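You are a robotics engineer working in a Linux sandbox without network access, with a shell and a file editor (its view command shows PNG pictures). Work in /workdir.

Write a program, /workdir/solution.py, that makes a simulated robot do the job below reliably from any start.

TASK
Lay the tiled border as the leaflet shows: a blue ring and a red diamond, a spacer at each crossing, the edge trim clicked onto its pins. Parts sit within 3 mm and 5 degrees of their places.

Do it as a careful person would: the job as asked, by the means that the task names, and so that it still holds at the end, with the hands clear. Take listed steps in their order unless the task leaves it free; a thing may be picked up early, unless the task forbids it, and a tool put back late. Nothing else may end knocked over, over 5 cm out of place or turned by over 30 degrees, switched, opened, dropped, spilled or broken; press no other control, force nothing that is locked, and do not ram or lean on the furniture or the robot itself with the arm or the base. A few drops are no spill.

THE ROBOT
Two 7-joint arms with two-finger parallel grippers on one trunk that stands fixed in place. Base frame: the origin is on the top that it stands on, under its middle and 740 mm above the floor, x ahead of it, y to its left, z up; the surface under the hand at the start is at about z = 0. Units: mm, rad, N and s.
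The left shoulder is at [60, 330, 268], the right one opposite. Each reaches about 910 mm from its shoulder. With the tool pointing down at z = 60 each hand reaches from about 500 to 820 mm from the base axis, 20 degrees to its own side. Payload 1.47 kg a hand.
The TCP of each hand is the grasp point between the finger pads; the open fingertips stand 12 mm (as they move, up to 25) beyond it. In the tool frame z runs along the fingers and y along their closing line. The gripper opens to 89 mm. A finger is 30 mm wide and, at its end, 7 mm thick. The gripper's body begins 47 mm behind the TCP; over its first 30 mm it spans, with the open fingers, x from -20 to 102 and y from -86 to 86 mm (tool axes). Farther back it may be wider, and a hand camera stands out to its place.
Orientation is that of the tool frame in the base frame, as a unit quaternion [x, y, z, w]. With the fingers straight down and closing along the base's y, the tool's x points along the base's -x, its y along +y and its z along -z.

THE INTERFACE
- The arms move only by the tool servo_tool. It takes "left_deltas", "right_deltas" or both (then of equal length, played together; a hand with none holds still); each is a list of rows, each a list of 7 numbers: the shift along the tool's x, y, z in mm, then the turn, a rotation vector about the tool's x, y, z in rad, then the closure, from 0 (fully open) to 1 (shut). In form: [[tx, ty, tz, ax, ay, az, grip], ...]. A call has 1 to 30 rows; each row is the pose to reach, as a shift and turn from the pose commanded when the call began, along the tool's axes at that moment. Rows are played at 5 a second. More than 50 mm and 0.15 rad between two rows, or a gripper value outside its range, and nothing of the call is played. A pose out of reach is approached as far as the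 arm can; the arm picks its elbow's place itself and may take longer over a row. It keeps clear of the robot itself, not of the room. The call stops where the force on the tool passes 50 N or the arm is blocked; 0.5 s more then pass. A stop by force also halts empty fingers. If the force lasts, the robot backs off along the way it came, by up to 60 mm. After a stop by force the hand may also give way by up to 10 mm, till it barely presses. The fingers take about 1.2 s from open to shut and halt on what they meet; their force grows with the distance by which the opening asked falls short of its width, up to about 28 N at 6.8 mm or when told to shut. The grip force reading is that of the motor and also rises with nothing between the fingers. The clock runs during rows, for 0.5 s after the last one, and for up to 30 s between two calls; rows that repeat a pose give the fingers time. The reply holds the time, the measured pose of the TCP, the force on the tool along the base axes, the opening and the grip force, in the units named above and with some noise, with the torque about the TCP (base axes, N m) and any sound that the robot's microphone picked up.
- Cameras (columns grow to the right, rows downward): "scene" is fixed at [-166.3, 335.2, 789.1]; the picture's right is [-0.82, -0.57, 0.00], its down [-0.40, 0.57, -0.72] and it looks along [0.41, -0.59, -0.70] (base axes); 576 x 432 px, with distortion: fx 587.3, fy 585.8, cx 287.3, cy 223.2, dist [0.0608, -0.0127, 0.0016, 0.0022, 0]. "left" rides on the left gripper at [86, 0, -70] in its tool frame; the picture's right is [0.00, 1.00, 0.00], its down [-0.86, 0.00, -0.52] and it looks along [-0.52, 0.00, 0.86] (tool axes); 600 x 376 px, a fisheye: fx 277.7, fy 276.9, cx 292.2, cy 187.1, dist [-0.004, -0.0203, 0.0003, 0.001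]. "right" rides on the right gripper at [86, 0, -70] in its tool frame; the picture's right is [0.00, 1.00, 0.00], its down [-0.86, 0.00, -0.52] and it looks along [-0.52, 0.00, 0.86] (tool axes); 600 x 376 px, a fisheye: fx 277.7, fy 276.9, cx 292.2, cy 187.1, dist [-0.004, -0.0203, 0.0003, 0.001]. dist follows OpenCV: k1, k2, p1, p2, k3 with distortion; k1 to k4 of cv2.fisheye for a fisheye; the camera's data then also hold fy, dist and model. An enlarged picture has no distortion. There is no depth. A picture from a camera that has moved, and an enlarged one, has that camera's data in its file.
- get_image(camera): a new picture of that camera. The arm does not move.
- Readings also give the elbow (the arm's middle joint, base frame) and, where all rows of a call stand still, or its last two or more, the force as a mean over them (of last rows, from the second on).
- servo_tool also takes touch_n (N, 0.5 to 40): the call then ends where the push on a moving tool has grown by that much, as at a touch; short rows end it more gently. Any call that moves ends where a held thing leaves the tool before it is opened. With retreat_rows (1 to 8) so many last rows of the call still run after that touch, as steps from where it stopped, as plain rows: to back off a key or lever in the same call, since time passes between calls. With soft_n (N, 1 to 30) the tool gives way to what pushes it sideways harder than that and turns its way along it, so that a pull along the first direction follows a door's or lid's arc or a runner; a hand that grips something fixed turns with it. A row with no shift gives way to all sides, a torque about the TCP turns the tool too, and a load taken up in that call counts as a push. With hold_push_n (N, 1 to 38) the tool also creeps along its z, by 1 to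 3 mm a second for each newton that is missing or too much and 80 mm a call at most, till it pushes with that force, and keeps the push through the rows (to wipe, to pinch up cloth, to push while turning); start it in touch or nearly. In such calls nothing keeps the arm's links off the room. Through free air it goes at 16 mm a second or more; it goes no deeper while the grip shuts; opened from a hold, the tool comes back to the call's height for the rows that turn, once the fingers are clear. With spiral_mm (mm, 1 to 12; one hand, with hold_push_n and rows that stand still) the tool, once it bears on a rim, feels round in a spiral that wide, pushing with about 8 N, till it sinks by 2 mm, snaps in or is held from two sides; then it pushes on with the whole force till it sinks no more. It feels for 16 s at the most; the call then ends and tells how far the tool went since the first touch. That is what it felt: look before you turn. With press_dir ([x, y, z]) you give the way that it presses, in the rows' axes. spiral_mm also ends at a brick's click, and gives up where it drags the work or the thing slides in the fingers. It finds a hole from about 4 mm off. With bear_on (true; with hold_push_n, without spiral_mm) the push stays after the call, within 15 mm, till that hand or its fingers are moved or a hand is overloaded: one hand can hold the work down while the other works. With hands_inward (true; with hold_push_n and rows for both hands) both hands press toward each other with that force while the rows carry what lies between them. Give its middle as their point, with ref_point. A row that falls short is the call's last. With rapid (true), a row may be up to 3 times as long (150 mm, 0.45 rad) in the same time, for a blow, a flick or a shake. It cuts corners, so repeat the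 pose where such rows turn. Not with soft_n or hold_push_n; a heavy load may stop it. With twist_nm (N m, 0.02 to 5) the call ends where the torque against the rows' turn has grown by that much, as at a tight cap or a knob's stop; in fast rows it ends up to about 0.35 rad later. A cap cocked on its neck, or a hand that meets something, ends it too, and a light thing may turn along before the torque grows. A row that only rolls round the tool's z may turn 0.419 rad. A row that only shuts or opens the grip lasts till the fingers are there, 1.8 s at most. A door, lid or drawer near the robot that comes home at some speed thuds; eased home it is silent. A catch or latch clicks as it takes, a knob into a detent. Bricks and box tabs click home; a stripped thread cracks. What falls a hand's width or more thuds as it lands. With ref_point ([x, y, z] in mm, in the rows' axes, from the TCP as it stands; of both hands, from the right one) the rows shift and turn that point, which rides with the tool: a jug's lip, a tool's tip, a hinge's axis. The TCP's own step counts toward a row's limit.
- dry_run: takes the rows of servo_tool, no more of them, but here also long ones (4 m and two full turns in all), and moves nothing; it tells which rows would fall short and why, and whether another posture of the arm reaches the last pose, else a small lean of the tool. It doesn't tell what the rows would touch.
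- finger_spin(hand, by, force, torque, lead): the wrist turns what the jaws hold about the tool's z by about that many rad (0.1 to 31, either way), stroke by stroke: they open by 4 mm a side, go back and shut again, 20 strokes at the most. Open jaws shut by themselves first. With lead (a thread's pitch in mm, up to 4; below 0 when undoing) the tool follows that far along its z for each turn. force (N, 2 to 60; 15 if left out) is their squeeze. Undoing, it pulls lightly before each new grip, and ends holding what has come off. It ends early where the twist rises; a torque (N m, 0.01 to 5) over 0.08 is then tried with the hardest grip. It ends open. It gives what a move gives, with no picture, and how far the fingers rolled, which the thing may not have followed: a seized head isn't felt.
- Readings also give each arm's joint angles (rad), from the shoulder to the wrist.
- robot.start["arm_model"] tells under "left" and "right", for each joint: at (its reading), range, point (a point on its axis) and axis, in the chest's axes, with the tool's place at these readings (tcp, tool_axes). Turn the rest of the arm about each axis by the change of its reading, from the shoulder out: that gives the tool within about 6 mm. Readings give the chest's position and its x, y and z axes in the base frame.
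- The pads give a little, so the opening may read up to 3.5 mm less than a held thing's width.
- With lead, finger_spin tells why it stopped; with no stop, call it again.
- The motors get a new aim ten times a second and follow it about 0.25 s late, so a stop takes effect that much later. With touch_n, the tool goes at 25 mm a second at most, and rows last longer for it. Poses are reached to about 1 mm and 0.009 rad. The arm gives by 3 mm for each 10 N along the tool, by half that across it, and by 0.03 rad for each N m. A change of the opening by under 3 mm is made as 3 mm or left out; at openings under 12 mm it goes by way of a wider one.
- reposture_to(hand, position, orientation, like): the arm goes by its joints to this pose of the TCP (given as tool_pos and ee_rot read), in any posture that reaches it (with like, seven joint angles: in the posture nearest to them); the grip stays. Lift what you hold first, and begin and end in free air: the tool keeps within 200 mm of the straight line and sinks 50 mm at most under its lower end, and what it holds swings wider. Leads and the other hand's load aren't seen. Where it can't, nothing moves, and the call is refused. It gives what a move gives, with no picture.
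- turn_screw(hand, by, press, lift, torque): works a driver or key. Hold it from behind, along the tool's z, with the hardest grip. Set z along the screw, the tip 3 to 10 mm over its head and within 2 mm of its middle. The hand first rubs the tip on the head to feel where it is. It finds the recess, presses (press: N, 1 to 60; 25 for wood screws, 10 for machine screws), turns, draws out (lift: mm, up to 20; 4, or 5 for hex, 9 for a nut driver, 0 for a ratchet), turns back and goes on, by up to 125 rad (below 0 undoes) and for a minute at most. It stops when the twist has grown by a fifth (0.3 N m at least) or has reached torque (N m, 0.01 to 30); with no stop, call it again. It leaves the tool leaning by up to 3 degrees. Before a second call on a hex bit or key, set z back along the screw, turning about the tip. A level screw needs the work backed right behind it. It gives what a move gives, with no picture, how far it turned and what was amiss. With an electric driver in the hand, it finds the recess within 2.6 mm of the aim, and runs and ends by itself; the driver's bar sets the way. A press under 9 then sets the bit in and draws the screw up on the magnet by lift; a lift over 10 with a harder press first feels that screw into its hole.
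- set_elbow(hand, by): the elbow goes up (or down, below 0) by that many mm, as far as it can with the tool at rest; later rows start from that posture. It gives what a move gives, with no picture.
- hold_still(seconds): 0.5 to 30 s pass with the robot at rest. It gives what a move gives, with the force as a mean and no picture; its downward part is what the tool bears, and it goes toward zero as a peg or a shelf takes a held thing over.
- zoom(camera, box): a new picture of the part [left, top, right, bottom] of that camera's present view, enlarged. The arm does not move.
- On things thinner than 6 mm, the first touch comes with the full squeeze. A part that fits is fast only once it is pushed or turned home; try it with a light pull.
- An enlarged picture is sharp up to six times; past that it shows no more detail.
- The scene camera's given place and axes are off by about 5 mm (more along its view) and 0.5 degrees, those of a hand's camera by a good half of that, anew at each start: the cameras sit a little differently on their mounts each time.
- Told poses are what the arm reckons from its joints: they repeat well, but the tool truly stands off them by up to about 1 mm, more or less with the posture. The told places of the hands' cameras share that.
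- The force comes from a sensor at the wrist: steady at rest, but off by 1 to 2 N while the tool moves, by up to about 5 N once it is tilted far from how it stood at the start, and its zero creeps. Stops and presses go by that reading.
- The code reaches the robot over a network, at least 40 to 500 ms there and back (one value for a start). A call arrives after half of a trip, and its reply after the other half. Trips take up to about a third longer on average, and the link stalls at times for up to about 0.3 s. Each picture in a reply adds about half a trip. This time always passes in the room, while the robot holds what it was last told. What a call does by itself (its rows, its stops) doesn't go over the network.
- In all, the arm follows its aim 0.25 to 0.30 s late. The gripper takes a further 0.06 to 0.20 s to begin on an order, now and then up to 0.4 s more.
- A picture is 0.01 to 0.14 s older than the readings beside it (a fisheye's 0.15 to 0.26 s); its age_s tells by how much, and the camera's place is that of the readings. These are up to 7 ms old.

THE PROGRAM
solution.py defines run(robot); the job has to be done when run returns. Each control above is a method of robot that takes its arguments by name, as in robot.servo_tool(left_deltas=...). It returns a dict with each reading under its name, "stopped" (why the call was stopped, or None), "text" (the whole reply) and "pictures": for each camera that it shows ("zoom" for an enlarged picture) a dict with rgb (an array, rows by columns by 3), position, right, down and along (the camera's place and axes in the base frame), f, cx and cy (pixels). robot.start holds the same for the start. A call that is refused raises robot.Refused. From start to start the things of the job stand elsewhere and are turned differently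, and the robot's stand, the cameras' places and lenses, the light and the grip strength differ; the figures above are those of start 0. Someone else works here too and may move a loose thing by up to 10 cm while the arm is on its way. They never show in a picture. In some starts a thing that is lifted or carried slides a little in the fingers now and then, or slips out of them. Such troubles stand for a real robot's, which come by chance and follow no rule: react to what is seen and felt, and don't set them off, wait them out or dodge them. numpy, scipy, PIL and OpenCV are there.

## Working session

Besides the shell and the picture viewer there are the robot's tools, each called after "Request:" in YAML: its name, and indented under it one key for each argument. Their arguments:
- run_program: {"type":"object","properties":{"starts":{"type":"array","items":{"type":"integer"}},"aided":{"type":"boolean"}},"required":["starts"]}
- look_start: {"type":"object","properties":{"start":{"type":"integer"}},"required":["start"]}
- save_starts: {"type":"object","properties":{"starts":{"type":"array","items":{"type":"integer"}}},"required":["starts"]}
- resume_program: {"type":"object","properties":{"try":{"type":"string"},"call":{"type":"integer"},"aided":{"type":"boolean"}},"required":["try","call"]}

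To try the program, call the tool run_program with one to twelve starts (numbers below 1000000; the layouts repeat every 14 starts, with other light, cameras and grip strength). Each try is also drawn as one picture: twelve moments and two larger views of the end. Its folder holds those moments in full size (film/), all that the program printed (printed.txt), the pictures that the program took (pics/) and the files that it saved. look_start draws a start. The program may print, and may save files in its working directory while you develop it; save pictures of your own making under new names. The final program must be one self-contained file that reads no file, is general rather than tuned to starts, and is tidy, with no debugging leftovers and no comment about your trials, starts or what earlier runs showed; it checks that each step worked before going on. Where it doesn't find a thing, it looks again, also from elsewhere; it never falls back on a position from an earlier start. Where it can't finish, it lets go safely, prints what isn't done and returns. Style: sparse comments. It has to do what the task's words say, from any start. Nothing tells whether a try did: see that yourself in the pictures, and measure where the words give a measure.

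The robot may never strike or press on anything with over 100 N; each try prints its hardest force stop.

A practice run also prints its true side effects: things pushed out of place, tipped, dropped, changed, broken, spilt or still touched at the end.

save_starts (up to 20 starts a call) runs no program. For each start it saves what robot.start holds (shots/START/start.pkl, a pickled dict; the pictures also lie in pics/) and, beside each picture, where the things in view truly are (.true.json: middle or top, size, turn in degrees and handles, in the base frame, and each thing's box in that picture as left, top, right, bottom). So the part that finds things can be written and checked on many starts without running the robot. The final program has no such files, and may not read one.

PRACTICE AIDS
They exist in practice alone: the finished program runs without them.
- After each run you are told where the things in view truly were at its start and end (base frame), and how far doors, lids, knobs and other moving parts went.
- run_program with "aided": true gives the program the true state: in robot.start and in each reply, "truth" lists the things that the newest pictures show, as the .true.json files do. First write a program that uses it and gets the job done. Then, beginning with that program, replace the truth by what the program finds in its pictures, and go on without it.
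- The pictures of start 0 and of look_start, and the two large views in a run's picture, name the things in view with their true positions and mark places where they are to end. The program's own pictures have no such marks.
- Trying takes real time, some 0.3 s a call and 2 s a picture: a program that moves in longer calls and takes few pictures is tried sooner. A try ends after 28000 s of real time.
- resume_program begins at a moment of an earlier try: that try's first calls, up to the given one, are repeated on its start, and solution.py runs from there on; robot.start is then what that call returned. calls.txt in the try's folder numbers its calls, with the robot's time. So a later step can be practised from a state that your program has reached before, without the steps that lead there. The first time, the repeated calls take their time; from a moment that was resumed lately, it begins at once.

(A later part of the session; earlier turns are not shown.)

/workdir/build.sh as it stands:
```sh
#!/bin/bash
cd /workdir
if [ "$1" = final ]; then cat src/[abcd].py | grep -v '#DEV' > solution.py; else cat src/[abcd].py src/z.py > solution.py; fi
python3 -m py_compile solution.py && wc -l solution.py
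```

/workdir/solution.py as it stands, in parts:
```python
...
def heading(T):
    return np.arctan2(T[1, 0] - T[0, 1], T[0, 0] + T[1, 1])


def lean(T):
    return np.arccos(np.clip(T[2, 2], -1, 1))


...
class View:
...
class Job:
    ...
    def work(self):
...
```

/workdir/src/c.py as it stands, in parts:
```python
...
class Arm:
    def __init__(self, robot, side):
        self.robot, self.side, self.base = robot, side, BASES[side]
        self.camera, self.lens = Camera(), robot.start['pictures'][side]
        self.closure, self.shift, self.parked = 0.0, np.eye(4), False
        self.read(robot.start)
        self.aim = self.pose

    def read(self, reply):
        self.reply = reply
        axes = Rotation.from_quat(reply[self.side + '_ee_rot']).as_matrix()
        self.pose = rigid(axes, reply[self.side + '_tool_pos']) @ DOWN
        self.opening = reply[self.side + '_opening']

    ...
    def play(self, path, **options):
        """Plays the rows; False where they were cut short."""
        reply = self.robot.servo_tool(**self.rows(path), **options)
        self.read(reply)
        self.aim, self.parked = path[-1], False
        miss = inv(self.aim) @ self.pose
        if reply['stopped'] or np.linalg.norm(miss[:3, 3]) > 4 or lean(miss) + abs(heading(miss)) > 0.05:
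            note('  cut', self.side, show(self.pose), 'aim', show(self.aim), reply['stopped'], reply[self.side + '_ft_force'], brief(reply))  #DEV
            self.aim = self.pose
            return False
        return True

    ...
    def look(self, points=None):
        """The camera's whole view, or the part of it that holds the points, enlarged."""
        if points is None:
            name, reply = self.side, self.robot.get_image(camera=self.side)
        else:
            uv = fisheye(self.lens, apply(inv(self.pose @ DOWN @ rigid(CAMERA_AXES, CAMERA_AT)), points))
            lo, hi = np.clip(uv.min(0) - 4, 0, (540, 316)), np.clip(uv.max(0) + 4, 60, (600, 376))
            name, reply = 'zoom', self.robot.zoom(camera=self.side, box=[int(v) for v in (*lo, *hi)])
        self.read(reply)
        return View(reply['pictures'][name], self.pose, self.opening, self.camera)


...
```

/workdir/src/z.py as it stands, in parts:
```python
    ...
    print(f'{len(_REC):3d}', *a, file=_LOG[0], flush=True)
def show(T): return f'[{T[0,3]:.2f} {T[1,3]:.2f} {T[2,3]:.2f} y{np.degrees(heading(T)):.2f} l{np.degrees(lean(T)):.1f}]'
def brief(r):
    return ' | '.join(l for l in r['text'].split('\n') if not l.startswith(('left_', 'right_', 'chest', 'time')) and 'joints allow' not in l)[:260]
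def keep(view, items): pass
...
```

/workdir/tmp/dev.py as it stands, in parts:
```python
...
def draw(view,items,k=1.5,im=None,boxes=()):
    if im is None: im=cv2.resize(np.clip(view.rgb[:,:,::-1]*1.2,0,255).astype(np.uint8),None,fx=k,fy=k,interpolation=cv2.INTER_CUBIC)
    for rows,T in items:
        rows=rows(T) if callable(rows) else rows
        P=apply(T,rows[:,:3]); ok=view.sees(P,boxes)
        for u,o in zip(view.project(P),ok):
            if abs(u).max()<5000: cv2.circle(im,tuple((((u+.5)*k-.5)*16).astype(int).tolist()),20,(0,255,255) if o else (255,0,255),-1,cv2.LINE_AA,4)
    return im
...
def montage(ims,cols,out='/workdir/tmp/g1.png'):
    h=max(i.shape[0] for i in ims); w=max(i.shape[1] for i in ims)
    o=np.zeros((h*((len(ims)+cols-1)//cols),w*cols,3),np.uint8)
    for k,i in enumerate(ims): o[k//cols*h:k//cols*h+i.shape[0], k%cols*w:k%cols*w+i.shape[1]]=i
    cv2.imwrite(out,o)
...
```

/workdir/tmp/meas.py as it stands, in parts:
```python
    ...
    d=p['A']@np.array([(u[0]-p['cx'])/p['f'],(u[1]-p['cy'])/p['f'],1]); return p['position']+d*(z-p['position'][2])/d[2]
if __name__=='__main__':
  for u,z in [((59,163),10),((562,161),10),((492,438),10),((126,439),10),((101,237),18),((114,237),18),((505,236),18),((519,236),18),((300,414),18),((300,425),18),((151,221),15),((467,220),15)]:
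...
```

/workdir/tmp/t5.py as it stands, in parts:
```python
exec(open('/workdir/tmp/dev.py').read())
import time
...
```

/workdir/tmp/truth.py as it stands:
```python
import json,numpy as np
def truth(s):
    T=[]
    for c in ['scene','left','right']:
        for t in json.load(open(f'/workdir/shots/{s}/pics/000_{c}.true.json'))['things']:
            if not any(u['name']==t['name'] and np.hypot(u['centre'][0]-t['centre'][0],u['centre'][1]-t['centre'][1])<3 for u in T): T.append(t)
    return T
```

```bash
cd /workdir; python3 - <<'E'
s=open('/workdir/src/c.py').read()
s=s.replace("        self.read(reply)\n        return View(","        return View(")
open('/workdir/src/c.py','w').write(s)
E
cat > tmp/replay.py <<'E'
# usage: replay.py RUN [out picture numbers...]; replays recorded replies through the present src
exec(open('/workdir/tmp/dev.py').read())
import os
def note(*a): print(f'{RB.k:3d}',*a) if RB.k>=QUIET else None
def show(T): return f'[{T[0,3]:.2f} {T[1,3]:.2f} {T[2,3]:.2f} y{np.degrees(heading(T)):.2f} l{np.degrees(lean(T)):.1f}]'
def brief(r): return ' | '.join(l for l in r['text'].split('\n') if not l.startswith(('left_', 'right_', 'chest', 'time')) and 'joints allow' not in l)[:260]
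KEPT={}; QUIET=0
def keep(view,items): KEPT.setdefault(RB.k,(view,[]))[1].extend(items)
class End(BaseException): pass
class Replay:
    class Refused(Exception): pass
    def __init__(s,run,stop=10**9):
        s.start,s.rec=pickle.load(open(glob.glob(f'/workdir/runs/{run}*/rec.pkl')[0],'rb')); s.k=0; s.stop=stop
    def __getattr__(s,name):
        def call(**kw):
            if s.k>=min(len(s.rec),s.stop) or s.rec[s.k][0]!=name: print('replay ends at',s.k,name); raise End()
            r=s.rec[s.k][2]; s.k+=1
            if isinstance(r,str): raise s.Refused(r)
            r=dict(r); r['pictures']={k:dict(p,rgb=cv2.imdecode(p['rgb'],1)) for k,p in r['pictures'].items()}
            return r
        return call
def replay(run,stop=10**9,quiet=0):
    global RB,JOB,QUIET
    QUIET=quiet; RB=Replay(run,stop); JOB=Job(RB)
    try: JOB.work()
    except End: pass
    except Trouble as t: print('Trouble',t)
    return JOB
def pic(k,scale=1,marks=True):
    view,items=KEPT[k]; im=None
    for rows,T,boxes in items if marks else []: im=draw(view,[(rows,T)],scale,im,boxes)
    if im is None: im=draw(view,[],scale)
    cv2.putText(im,str(k),(5,20),0,.7,(255,255,255),2); return im
def raw(run,ks,cols=3):
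    rec=Replay(run).rec; ims=[]
    for k in ks:
        im=np.clip(cv2.imdecode(list(rec[k-1][2]['pictures'].values())[0]['rgb'],1)[:,:,::-1]*1.2,0,255).astype(np.uint8).copy(); cv2.putText(im,str(k),(5,20),0,.7,(255,255,255),2); ims.append(im)
    montage(ims,cols)
if __name__=='__main__' and len(sys.argv)>1:
    ks=[int(a) for a in sys.argv[2:]]
    replay(sys.argv[1],max(ks) if ks else 10**9,min(ks) if ks else 0)
    if ks: montage([pic(k) for k in ks if k in KEPT],3)
E
wc -l src/*; ./build.sh
```

```text
  359 src/a.py
  173 src/b.py
  281 src/c.py
  476 src/d.py
   34 src/z.py
 1323 total
1323 solution.py
```

Request:
run_program:
  starts: [0]

```text
start 0: the program ran to its end; ended at 758 s after 465 calls; force stops 0; side effects: none; picture: runs/013_start0/film.png
truly, at the start (base frame, mm): blue cement tile middle [381.0, -54.0, 8.0], turned -10.0 degrees; blue cement tile middle [215.0, -500.0, 8.0], turned -68.0 degrees; blue cement tile middle [271.0, 63.0, 8.0], turned 74.0 degrees; blue cement tile middle [194.0, -414.0, 8.0], turned -179.0 degrees; red cement tile middle [402.0, -422.0, 8.0], turned 85.0 degrees; red cement tile middle [289.0, -38.0, 8.0], turned 157.0 degrees; red cement tile middle [285.0, -420.0, 8.0], turned -2.0 degrees; red cement tile middle [383.0, 71.0, 8.0], turned -107.0 degrees; green cross spacer middle [143.0, -113.0, 13.0], turned -90.0 degrees; green cross spacer middle [117.0, -57.0, 13.0], turned -96.0 degrees; green cross spacer middle [215.0, -47.0, 13.0], turned -63.0 degrees; front edge trim middle [189.0, -198.0, 8.0], turned -94.0 degrees; leaflet middle [562.0, -228.0, 133.0], turned -92.0 degrees; chrome cover dome middle [275.0, 190.0, 12.0], turned -90.0 degrees; red handwheel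 middle [360.0, 230.0, 11.0], turned -90.0 degrees; brass bonnet middle [190.0, 205.0, 29.0], turned -90.0 degrees
truly, at the end (base frame, mm): blue cement tile middle [331.0, -150.0, 20.0], turned -180.0 degrees; blue cement tile middle [278.0, -151.0, 20.0], turned -90.0 degrees; blue cement tile middle [332.0, -204.0, 20.0], turned 91.0 degrees; blue cement tile middle [278.0, -204.0, 20.0], turned 0.0 degrees; red cement tile middle [278.0, -257.0, 20.0], turned -90.0 degrees; red cement tile middle [332.0, -310.0, 20.0], turned 90.0 degrees; red cement tile middle [279.0, -310.0, 20.0], turned 0.0 degrees; red cement tile middle [332.0, -257.0, 20.0], turned -179.0 degrees; green cross spacer middle [304.0, -231.0, 32.0], turned -90.0 degrees; green cross spacer middle [305.0, -284.0, 32.0], turned -90.0 degrees; green cross spacer middle [304.0, -178.0, 32.0], turned -90.0 degrees; front edge trim middle [246.0, -230.0, 20.0], turned -90.0 degrees; leaflet middle [562.0, -228.0, 133.0], turned -92.0 degrees; chrome cover dome middle [275.0, 190.0, 12.0], turned -90.0 degrees; brass bonnet middle [190.0, 205.0, 29.0], turned -90.0 degrees; red handwheel middle [360.0, 230.0, 11.0], turned -90.0 degrees
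solution.py:718: RuntimeWarning: overflow encountered in multiply
  self.distance = np.stack([cv2.distanceTransform((heights <= z).astype(np.uint8), cv2.DIST_L2, 5) * CELL
Not done: a part was not found
```

```bash
cd /workdir; cut -c1-230 $(ls -d runs/* | tail -1)/log.txt | head -120
```

```text
 15 board left [305.42 -230.42 0.00 y0.16 l0.0] [ 0.7   2.28 -3.65  0.11  0.03  0.06]
 31 board right [305.99 -230.84 0.00 y0.43 l0.0] [0.54 1.76 3.3  0.07 0.15 0.09]
 31 stock r(289,-38) b(381,-54) r(287,-422) r(383,70) b(217,-503) r(404,-422) b(270,61) b(195,-416) s(119,-58) s(144,-115) s(216,-48) t(190,-198)
 32 plan right red [288.76 -38.29 16.00 y157.50 l0.0] pick [288.76 -38.29 33.14 y157.50 l0.0] -> (0, 0) [333.34 -310.48 28.00 y90.43 l0.0]
 34   spot red [290.06 -38.88 16.00 y157.67 l0.0] 0.90 moved 1.4
 37   grip 50.0 27.6
 40    study [0.66 0.36 0.14] 0.97/158
 40   held [27.38 -79.02 47.54 y90.31 l0.2] 0.99 slid [0.51 -0.20 -0.07 y0.19 l0.3]
 42   cut right [332.20 -310.30 44.80 y90.00 l0.2] aim [331.80 -310.42 42.60 y90.12 l0.0] stopped in row 9 (right hand): the force on the tool changed by as much as was asked; the commanded pose now lies on the row's line, as far 
 42   down 20.3 of 19.5
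 43    study [0.73 0.37 0.37] 0.98/130
 43   held [26.82 -79.05 27.98 y89.95 l0.4] 0.98 slid [-0.20 -0.19 0.02 y0.09 l0.3]
 47    study [0.73 0.35 0.41] 0.97/178
 47   tile (0, 0) off [ 0.08 -0.24] 0.01 1.00
 48 dry right 18 right hand would fall short: row 7, 8, 9, 10, 11, 12, 13, 14 (row 7: the arm would meet the robot's body; short by 6.0 mm and 1.1 rad; another posture of the arm reaches the last pose)
 49 dry right 15 right hand would fall short: row 13, 14, 15 (row 13: the arm would meet the robot's body; short by 4.0 mm and 1.274 rad; another posture of the arm reaches the last pose)
 50 plan right blue [381.26 -53.98 16.00 y-10.31 l0.0] pick [381.26 -53.98 33.14 y-100.31 l0.0] -> (0, 3) [332.14 -150.79 28.00 y-179.57 l0.0]
 53   spot blue [381.65 -55.22 16.00 y-10.31 l0.0] 0.98 moved 1.3
 56   grip 50.0 27.2
 60    study [-0.68  0.41  0.33] 0.83/92
 60   held [26.60 78.13 47.88 y-179.87 l0.3] 0.99 slid [-2.03 -0.70 -0.51 y-0.05 l0.1]
 62   cut right [331.70 -149.80 45.60 y90.49 l0.2] aim [331.39 -149.97 42.25 y90.30 l0.0] stopped in row 9 (right hand): the force on the tool changed by as much as was asked; the commanded pose now lies on the row's line, as far 
 62   down 19.5 of 19.9
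 63    study [-0.53  0.46  0.14] 0.85/103
 63   held [26.51 79.75 28.01 y-179.91 l0.3] 1.00 slid [0.46 0.06 -0.08 y0.16 l0.1]
 67    study [-0.68  0.44  0.33] 0.95/133
 67   tile (0, 3) off [-0.37 -0.18] 0.38 1.00
 69   cut right [332.00 -150.80 53.50 y90.65 l0.1] aim [331.77 -150.96 50.19 y90.49 l0.0] stopped in row 4 (right hand): the force on the tool changed by as much as was asked; the commanded pose now lies on the row's line, as far 
 72    study [-0.68  0.09  0.24] 0.94/133
 72   tile (0, 3) off [-0.39 -0.35] 0.38 1.00
 74   cut right [331.60 -150.90 53.40 y90.00 l0.1] aim [331.75 -151.14 50.19 y90.08 l0.0] stopped in row 4 (right hand): the force on the tool changed by as much as was asked; the commanded pose now lies on the row's line, as far 
 77    study [-0.44  0.15  0.26] 0.91/133
 77   tile (0, 3) off [-0.38 -0.53] 0.39 1.00
 79   cut right [331.70 -151.80 53.40 y89.19 l0.1] aim [331.76 -151.31 50.19 y89.43 l0.0] stopped in row 4 (right hand): the force on the tool changed by as much as was asked; the commanded pose now lies on the row's line, as far 
 82    study [-0.46 -0.    0.31] 0.91/138
 82   tile (0, 3) off [-0.37  0.34] 0.15 1.00
 83 dry right 16 right hand would fall short: row 14, 15, 16 (row 14: the arm would meet the robot's body; short by 5.0 mm and 1.03 rad; another posture of the arm reaches the last pose)
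 84 dry right 17 right hand would fall short: row 7, 8, 9, 10 (row 7: the arm would meet the robot's body; short by 3.0 mm and 0.454 rad; another posture of the arm reaches the last pose)
 85 dry right 18 right hand would fall short: row 7, 8, 9, 10, 11, 12, 13, 14, 15, 16, 17, 18 (row 7: the arm would meet the robot's body; short by 8.0 mm and 1.536 rad; another posture of the arm reaches the last pose)
 86 plan right red [383.32 70.36 16.00 y-107.17 l0.0] pick [383.32 70.36 33.14 y162.83 l0.0] -> (0, 1) [332.94 -257.26 28.00 y-179.57 l0.0]
 88   spot red [383.95 69.18 16.00 y-106.81 l0.0] 0.90 moved 1.3
 91   grip 50.0 27.4
 94    study [-0.01  0.18  0.29] 0.96/145 0.99/138 1.00/107
 94   held [27.56 -27.54 47.86 y-179.72 l0.4] 1.00 slid [-1.03 -0.90 -0.21 y0.21 l0.1]
 96   cut right [331.30 -256.30 45.20 y90.32 l0.2] aim [331.23 -256.35 42.28 y90.15 l0.0] stopped in row 9 (right hand): the force on the tool changed by as much as was asked; the commanded pose now lies on the row's line, as far 
 96   down 19.9 of 19.9
 97    study [0.17 0.57 0.27] 0.95/147 1.00/138 1.00/35
 97   held [26.21 -26.31 28.00 y-179.87 l0.2] 0.99 slid [-0.22 0.01 -0.13 y-0.01 l0.1]
101    study [0.18 0.54 0.24] 0.93/149 1.00/138 1.00/48
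101   tile (0, 1) off [-0.82  0.09] 0.3 0.99
103   cut right [332.40 -257.30 53.70 y90.40 l0.2] aim [332.12 -257.17 50.19 y90.32 l0.0] stopped in row 4 (right hand): the force on the tool changed by as much as was asked; the commanded pose now lies on the row's line, as far 
106    study [0.04 0.42 0.3 ] 0.87/121 1.00/138 1.00/16
106   tile (0, 1) off [-0.87  0.12] 0.3 0.99
108   cut right [331.90 -257.40 53.60 y89.51 l0.3] aim [332.07 -257.13 50.19 y89.83 l0.0] stopped in row 4 (right hand): the force on the tool changed by as much as was asked; the commanded pose now lies on the row's line, as far 
111    study [0.11 0.42 0.26] 0.89/123 0.99/138 1.00/16
111   tile (0, 1) off [-0.83  0.31] 0.28 1.00
113   cut right [332.40 -256.80 53.40 y88.87 l0.0] aim [332.11 -256.94 50.19 y88.94 l0.0] stopped in row 4 (right hand): the force on the tool changed by as much as was asked; the commanded pose now lies on the row's line, as far 
116    study [0.09 0.38 0.28] 0.91/122 1.00/138 1.00/16
116   tile (0, 1) off [-0.43 -0.1 ] 0.28 1.00
117 dry right 14 right hand would fall short: row 12, 13, 14 (row 12: the arm would meet the robot's body; short by 15.0 mm and 1.152 rad; another posture of the arm reaches the last pose)
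118 dry right 15 right hand would fall short: row 13, 14, 15 (row 13: the arm would meet the robot's body; short by 10.0 mm and 1.187 rad; another posture of the arm reaches the last pose)
119 dry right 14 right hand would fall short: row 12, 13, 14 (row 12: the arm would meet the robot's body; short by 14.0 mm and 1.134 rad; another posture of the arm reaches the last pose)
120 dry right 15 right hand would fall short: row 13, 14, 15 (row 13: the arm would meet the robot's body; short by 13.0 mm and 1.187 rad; another posture of the arm reaches the last pose)
121 dry right 15 right hand would fall short: row 13, 14, 15 (row 13: the arm would meet the robot's body; short by 9.0 mm and 1.169 rad; another posture of the arm reaches the last pose)
122 dry right 15 right hand would fall short: row 13, 14, 15 (row 13: the arm would meet the robot's body; short by 12.0 mm and 1.204 rad; another posture of the arm reaches the last pose)
124 plan left blue [270.04 61.36 16.00 y73.59 l0.0] pick [270.04 61.36 33.14 y73.59 l0.0] -> (0, 2) [332.54 -204.02 28.00 y90.43 l0.0]
126   spot blue [270.81 62.32 16.00 y73.58 l0.0] 0.99 moved 1.2
129   grip 50.0 27.7
132    study [0.29 0.03 0.05] 0.62/81 0.87/67 1.00/63 0.94/138
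132   held [28.79 27.19 47.76 y90.18 l0.2] 0.94 slid [0.66 -0.10 -0.26 y-0.24 l0.1]
134   cut left [331.20 -204.70 45.00 y90.65 l0.1] aim [329.60 -204.60 42.38 y90.25 l0.0] stopped in row 9 (left hand): the force on the tool changed by as much as was asked; the commanded pose now lies on the row's line, as far al
134   down 20.1 of 19.8
135    study [ 0.2  -0.14  0.26] 0.49/77 0.85/74 1.00/95 0.99/138
135   held [25.87 25.97 27.99 y90.30 l0.3] 0.97 slid [-0.42 -0.16 0.12 y0.09 l0.1]
139    study [ 0.13 -0.19  0.39] 0.72/127 0.81/62 1.00/130 0.99/138
139   tile (0, 2) off [0.  0.4] 0.41 1.00
141   cut left [332.80 -203.90 53.30 y90.65 l0.1] aim [332.55 -203.61 50.19 y90.65 l0.0] stopped in row 4 (left hand): the force on the tool changed by as much as was asked; the commanded pose now lies on the row's line, as far al
144    study [-0.06 -0.14  0.28] 0.59/107 0.72/61 1.00/38 0.99/138
144   tile (0, 2) off [-0.05  0.49] 0.44 1.00
146   cut left [333.10 -203.90 53.60 y90.16 l0.1] aim [332.49 -203.53 50.19 y90.08 l0.0] stopped in row 5 (left hand): the force on the tool changed by as much as was asked; the commanded pose now lies on the row's line, as far al
149    study [0.24 0.05 0.43] 0.55/107 0.72/60 1.00/38 0.99/138
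149   tile (0, 2) off [-0.05  0.38] 0.37 1.00
151   cut left [331.90 -203.50 53.50 y89.60 l0.0] aim [332.49 -203.63 50.19 y89.59 l0.0] stopped in row 4 (left hand): the force on the tool changed by as much as was asked; the commanded pose now lies on the row's line, as far al
154    study [ 0.27 -0.16  0.39] 0.59/108 0.75/61 1.00/38 0.99/138
154   tile (0, 2) off [0.04 0.2 ] 0.29 1.00
157 plan right red [286.90 -421.81 16.00 y-1.07 l0.0] pick [286.90 -421.81 33.14 y178.93 l0.0] -> (1, 0) [279.74 -310.89 28.00 y0.43 l0.0]
159   spot red [285.66 -420.95 16.00 y-1.32 l0.0] 0.90 moved 1.5
162   grip 0.0 15.9
162 TROUBLE the grip missed
182 stock b(217,-503) r(404,-423) b(195,-416) r(283,-517) s(119,-57) s(144,-115) s(216,-49) t(190,-199)
185 dry right 19 right hand would fall short: row 15, 16, 17, 18, 19 (row 15: the arm would meet the robot's body; short by 6.0 mm and 0.873 rad; another posture of the arm reaches the last pose)
186 plan right blue [217.23 -502.70 16.00 y-67.86 l0.0] pick [217.23 -502.70 33.14 y-157.86 l0.0] -> (1, 3) [278.54 -151.19 28.00 y-89.57 l0.0]
188   spot blue [215.76 -501.54 16.00 y-68.09 l0.0] 1.00 moved 1.9
191   grip 50.0 27.3
194    study [-0.36  0.51 -0.18] 0.84/141 0.86/130 1.00/66 1.00/130
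194   held [-26.88 79.24 47.54 y-89.88 l0.2] 0.92 slid [0.10 0.85 -0.15 y0.16 l0.0]
196   cut right [278.80 -151.70 45.20 y-179.66 l0.1] aim [278.58 -151.48 42.60 y-179.69 l0.0] stopped in row 9 (right hand): the force on the tool changed by as much as was asked; the commanded pose now lies on the row's line, as 
196   down 19.9 of 19.5
197    study [-0.74  0.19 -0.15] 0.76/152 0.84/130 1.00/80 1.00/130
197   held [-26.76 78.96 27.98 y-89.82 l0.5] 0.97 slid [-0.56 -0.31 0.21 y0.05 l0.3]
201    study [-0.67  0.38 -0.12] 0.78/147 0.92/130 1.00/55 1.00/130
201   tile (1, 3) off [-0.31  0.13] -0.11 0.88
202 plan right red [282.86 -517.36 16.00 y-0.28 l0.0] pick [282.86 -517.36 33.14 y179.72 l0.0] -> (1, 0) [279.74 -310.89 28.00 y0.43 l0.0]
204   spot red [283.11 -516.38 16.00 y-0.44 l0.0] 0.70 moved 1.0
207   grip 50.0 26.9
210    study [0.86 0.11 0.61] 0.96/111 1.00/138 0.99/138 1.00/60
210   held [-26.37 -81.16 47.92 y0.08 l0.2] 0.93 slid [0.15 1.30 -0.56 y0.25 l0.2]
212   cut right [278.80 -308.60 45.50 y-179.54 l0.3] aim [279.25 -308.68 42.22 y-179.65 l0.0] stopped in row 9 (right hand): the force on the tool changed by as much as was asked; the commanded pose now lies on the row's line, as 
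212   down 19.6 of 19.9
213    study [ 0.87 -0.15  0.52] 0.83/138 1.00/138 1.00/138 1.00/74
213   held [-27.32 -78.65 28.00 y0.43 l0.1] 0.96 slid [0.28 -0.36 -0.32 y0.09 l0.1]
217    study [ 0.75 -0.02  0.84] 0.98/147 1.00/138 1.00/138 1.00/49
217   tile (1, 0) off [-0.17  0.02] 0.49 1.00
219   cut right [280.20 -310.80 53.40 y-179.43 l0.4] aim [279.57 -310.87 50.19 y-179.54 l0.0] stopped in row 4 (right hand): the force on the tool changed by as much as was asked; the commanded pose now lies on the row's line, as 
222    study [0.87 0.11 0.58] 0.97/146 1.00/138 0.99/138 1.00/51
222   tile (1, 0) off [0.21 0.1 ] 0.31 1.00
223 plan right red [404.28 -422.52 16.00 y85.20 l0.0] pick [404.28 -422.52 33.14 y85.20 l0.0] -> (1, 1) [269.84 -257.73 28.00 y-89.57 l0.0]
225   spot red [403.04 -423.46 16.00 y85.32 l0.0] 0.90 moved 1.6
228   grip 50.0 27.5
232    study [ 0.4   0.02 -0.01] 0.90/93 1.00/20 0.46/54 1.00/94 1.00/130 1.00/58 1.00/54
```

```bash
cd /workdir; tail -n +121 runs/013_start0/log.txt | grep -v "study\| cut " | cut -c1-210; grep -m1 " cut " runs/013_start0/log.txt | cut -c100-; python3 - <<'E'
import pickle
s,r=pickle.load(open('runs/013_start0/rec.pkl','rb'))
print(r[41][2]['text'][:900])
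E
```

```text
232   held [-36.15 -28.47 46.92 y-89.98 l0.3] 0.85 slid [1.86 0.69 -0.75 y0.04 l0.4]
234   down 19.0 of 18.9
237   tile (1, 1) off [-9.21 -0.1 ] 0.38 1.00
242   tile (1, 1) off [-0.44  0.2 ] -0.04 1.00
247   tile (1, 1) off [0.13 0.4 ] 0.03 1.00
252   tile (1, 1) off [-0.22  0.11] -0.02 1.00
253 plan right blue [194.87 -416.29 16.00 y-178.94 l0.0] pick [199.47 -416.20 28.66 y-178.94 l11.5] -> None [240.00 -412.38 16.00 y-178.94 l0.0]
255   spot blue [194.16 -414.60 16.00 y-179.26 l0.0] 0.99 moved 1.8
258   grip 50.0 27.3
265 plan right blue [240.00 -412.38 16.00 y-178.94 l0.0] pick [240.00 -412.38 33.14 y-88.94 l0.0] -> (1, 2) [269.44 -204.49 28.00 y0.43 l0.0]
267   spot blue [239.96 -412.93 16.00 y-178.53 l0.0] 0.93 moved 0.6
270   grip 50.0 26.9
274   held [-36.36 25.84 47.82 y0.74 l0.3] 0.95 slid [-0.81 -0.76 -0.24 y0.35 l0.3]
276   down 20.0 of 19.8
279   tile (1, 2) off [-10.1   -0.08] -0.27 1.00
284   tile (1, 2) off [-1.31 -0.25] -0.3 1.00
289   tile (1, 2) off [-0.81  0.15] 0.05 1.00
294   tile (1, 2) off [-0.1   0.06] 0.01 1.00
295 dry right 26 right hand would fall short: row 7, 8, 9, 10, 14, 15, 16, 17, 18, 19, 20, 21, 22, 23, 24, 25, 26 (row 7: joint 2, 7 at its end (1 is at the shoulder); short by 7.0 mm and 1.414 rad; another pos
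296 dry right 23 right hand would fall short: row 7, 8, 9, 10, 14, 15, 16, 17, 18, 19, 20, 21, 22, 23 (row 7: joint 2, 7 at its end (1 is at the shoulder); short by 7.0 mm and 1.414 rad; another posture of the 
297 dry right 21 right hand would fall short: row 7, 8, 9, 10, 15, 16, 17, 18, 19, 20, 21 (row 7: joint 2, 7 at its end (1 is at the shoulder); short by 7.0 mm and 1.414 rad; another posture of the arm reaches 
298 dry right 20 right hand would fall short: row 7, 8, 9, 10, 16, 17, 18, 19, 20 (row 7: joint 2, 7 at its end (1 is at the shoulder); short by 7.0 mm and 1.414 rad; another posture of the arm reaches the last
299 dry right 23 right hand would fall short: row 7, 8, 9, 10, 14, 15, 16, 17, 18, 19, 20, 21, 22, 23 (row 7: joint 2, 7 at its end (1 is at the shoulder); short by 7.0 mm and 1.414 rad; another posture of the 
300 dry right 21 right hand would fall short: row 7, 8, 9, 10, 15, 16, 17, 18, 19, 20, 21 (row 7: joint 2, 7 at its end (1 is at the shoulder); short by 7.0 mm and 1.414 rad; another posture of the arm reaches 
302 plan left spacer [118.78 -57.27 25.50 y0.00 l0.0] pick [123.73 -52.32 40.90 y45.00 l0.0] -> 0 [306.23 -284.06 44.50 y0.43 l0.0]
304   spot spacer [117.85 -57.98 25.50 y-5.46 l0.0] 0.99 moved 1.2
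305 plan left spacer [117.85 -57.98 25.50 y-5.46 l0.0] pick [123.25 -53.52 40.90 y39.54 l0.0] -> 0 [306.23 -284.06 44.50 y0.43 l0.0]
307   spot spacer [117.45 -57.43 25.50 y-5.50 l0.0] 1.00 moved 0.7
310   grip 9.4 27.8
312   crossing 0 [3.11 2.77]
313   held [0.39 -52.43 55.47 y0.30 l1.1] 0.93 slid [0.40 -0.61 -0.89 y-0.16 l1.1]
315   down 13.2 of 11.0
318   spacer [0.20 -53.58 43.52 y-0.55 l1.4] 0.93
319 plan left spacer [143.57 -115.03 25.50 y0.00 l0.0] pick [148.52 -110.08 40.90 y45.00 l0.0] -> 1 [305.62 -230.75 44.50 y0.43 l0.0]
321   spot spacer [143.94 -113.67 25.50 y-0.40 l0.0] 1.00 moved 1.4
322 plan left spacer [143.94 -113.67 25.50 y-0.40 l0.0] pick [148.93 -108.76 40.90 y44.60 l0.0] -> 1 [305.62 -230.75 44.50 y0.43 l0.0]
324   spot spacer [143.77 -113.76 25.50 y-0.33 l0.0] 0.99 moved 0.2
327   grip 9.4 27.8
329   crossing 1 [3.14 3.21]
330   held [0.48 0.48 56.77 y1.21 l1.4] 0.96 slid [-0.50 -0.27 -0.76 y0.75 l1.6]
332   down 12.5 of 12.3
335   spacer [-0.34 0.08 42.54 y-0.43 l1.1] 0.96
336 plan left spacer [216.03 -48.88 25.50 y0.00 l0.0] pick [220.98 -43.93 40.90 y45.00 l0.0] -> 2 [305.33 -177.50 44.50 y0.43 l0.0]
338   spot spacer [215.69 -47.93 25.50 y26.75 l0.0] 1.00 moved 1.0
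339 plan left spacer [215.69 -47.93 25.50 y26.75 l0.0] pick [217.88 -41.29 40.90 y71.75 l0.0] -> 2 [305.33 -177.50 44.50 y0.43 l0.0]
341   spot spacer [215.70 -47.89 25.50 y26.90 l0.0] 1.00 moved 0.0
344   grip 9.4 27.5
346   crossing 2 [3.38 3.19]
347   held [0.34 53.69 56.29 y0.90 l1.4] 0.99 slid [-0.48 -0.34 -0.83 y0.68 l1.5]
349   down 12.8 of 11.8
352   spacer [-0.40 53.32 42.84 y-0.69 l1.1] 0.98
353 plan left trim [189.60 -198.62 16.00 y-4.26 l0.0] pick [191.45 -173.69 35.64 y85.74 l0.0] -> trim [246.99 -231.28 34.40 y0.43 l0.0]
355   spot trim [189.78 -199.02 16.00 y-4.32 l0.0] 0.18 moved 0.4
355 TROUBLE a part is not where it was
375 stock t(190,-198)
376 plan right trim [189.54 -198.29 16.00 y-4.25 l0.0] pick [191.40 -173.36 35.64 y-94.25 l0.0] -> trim [246.99 -231.28 34.40 y0.43 l0.0]
378   spot trim [189.84 -198.64 16.00 y-3.88 l0.0] 0.87 moved 0.5
381   grip 14.0 28.2
384   held [-58.74 -0.38 46.97 y0.69 l0.1] 0.90 slid [-0.51 -0.12 0.56 y0.39 l0.1]
388   down 7.5 of 6.2
391   trim [-59.22 1.21 32.44 y0.01 l1.9] 0.83
397   press 15 [247.00 -231.60 53.70 y-89.19 l0.2] [-0.6, -0.2, 13.8] 
398   press 24 [247.00 -231.70 53.50 y-89.19 l0.4] [-2.1, 0.7, 24.5] 
399   HEARD heard: snap
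399   press 31 [246.40 -232.20 52.30 y-89.19 l0.4] [-2.7, -1.8, 30.3] heard: snap
400 TROUBLE the right arm was stopped on its way
421 stock 
421 TROUBLE a part was not found
442 stock 
442 TROUBLE a part was not found
463 stock 
463 TROUBLE a part was not found
465 END sim [758.4] real 848 cpu 31 {'servo_tool': (310, 670), 'get_image': (50, 44), 'zoom': (68, 59), 'dry_run': (37, 47)}
n row 9 (right hand): the force on the tool changed by as much as was asked; the commanded pose now lies on the row's line, as far along as the tool got [0.0, 0.1, 0.4] stopped in row 9 (right hand): the force on the tool changed by as much as was asked; the commanded pose now lies on the row's line, as far along as the tool got
time_s: 75.8
left_tool_pos: [319.8, 250.0, 329.5]
left_ee_rot: [0.708, -0.706, 0.0, -0.001]
left_ft_force: [0.0, 0.0, -0.1]
left_wrist_torque: [0.01, -0.01, 0.01]
left_opening: 88.9
left_grip_force: 0.0
left_joint angles: [-0.007, -0.733, 0.204, 2.354, 0.136, 1.508, -1.431]
left_elbow: [-98.1, 318.0, 520.0]
right_tool_pos: [332.2, -310.3, 44.8]
right_ee_rot: [0.707, -0.707, 0.001, 0.001]
right_ft_force: [0.0, 0.1, 0.4]
right_wrist_torque: [-0.01, -0.05, 0.0]
right_opening: 50.0
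right_grip_force: 26.9
right_joint angles: [-0.658, -0.354, 0.873, 2.916, 0.555, 0.527, 1.26]
right_elbow: [29.1, -255.0, 553.9]
right joints allow a turn about the tool's z of: [1.92, -4.712]
chest position: [0.0, -0.1, 268.0]
chest axes: [[1.0, 0.0, 0.0], [0.0, 1.0, 0.0], [0.0, 0.0, 1.0]]
stopped in row 9 (right hand): the force on the tool changed by as much as was asked; the commanded pose now lies on the row'
```

View /workdir/runs/013_start0/film.png

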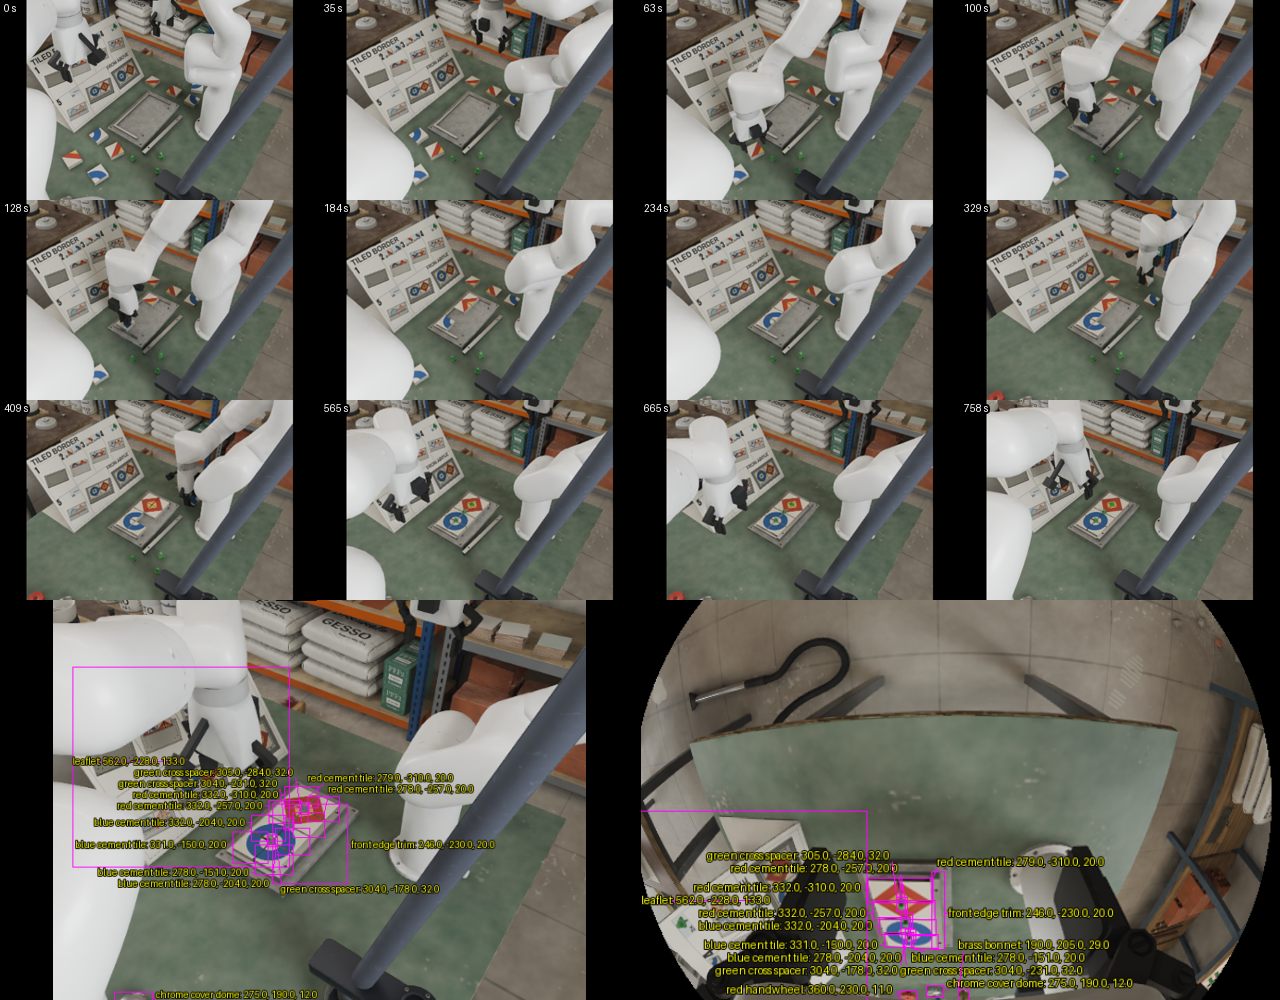

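```bash
cd /workdir && wc -l src/*.py && cat build.sh
```

```text
  359 src/a.py
  173 src/b.py
  281 src/c.py
  476 src/d.py
   34 src/z.py
 1323 total
#!/bin/bash
cd /workdir
if [ "$1" = final ]; then cat src/[abcd].py | grep -v '#DEV' > solution.py; else cat src/[abcd].py src/z.py > solution.py; fi
python3 -m py_compile solution.py && wc -l solution.py
```

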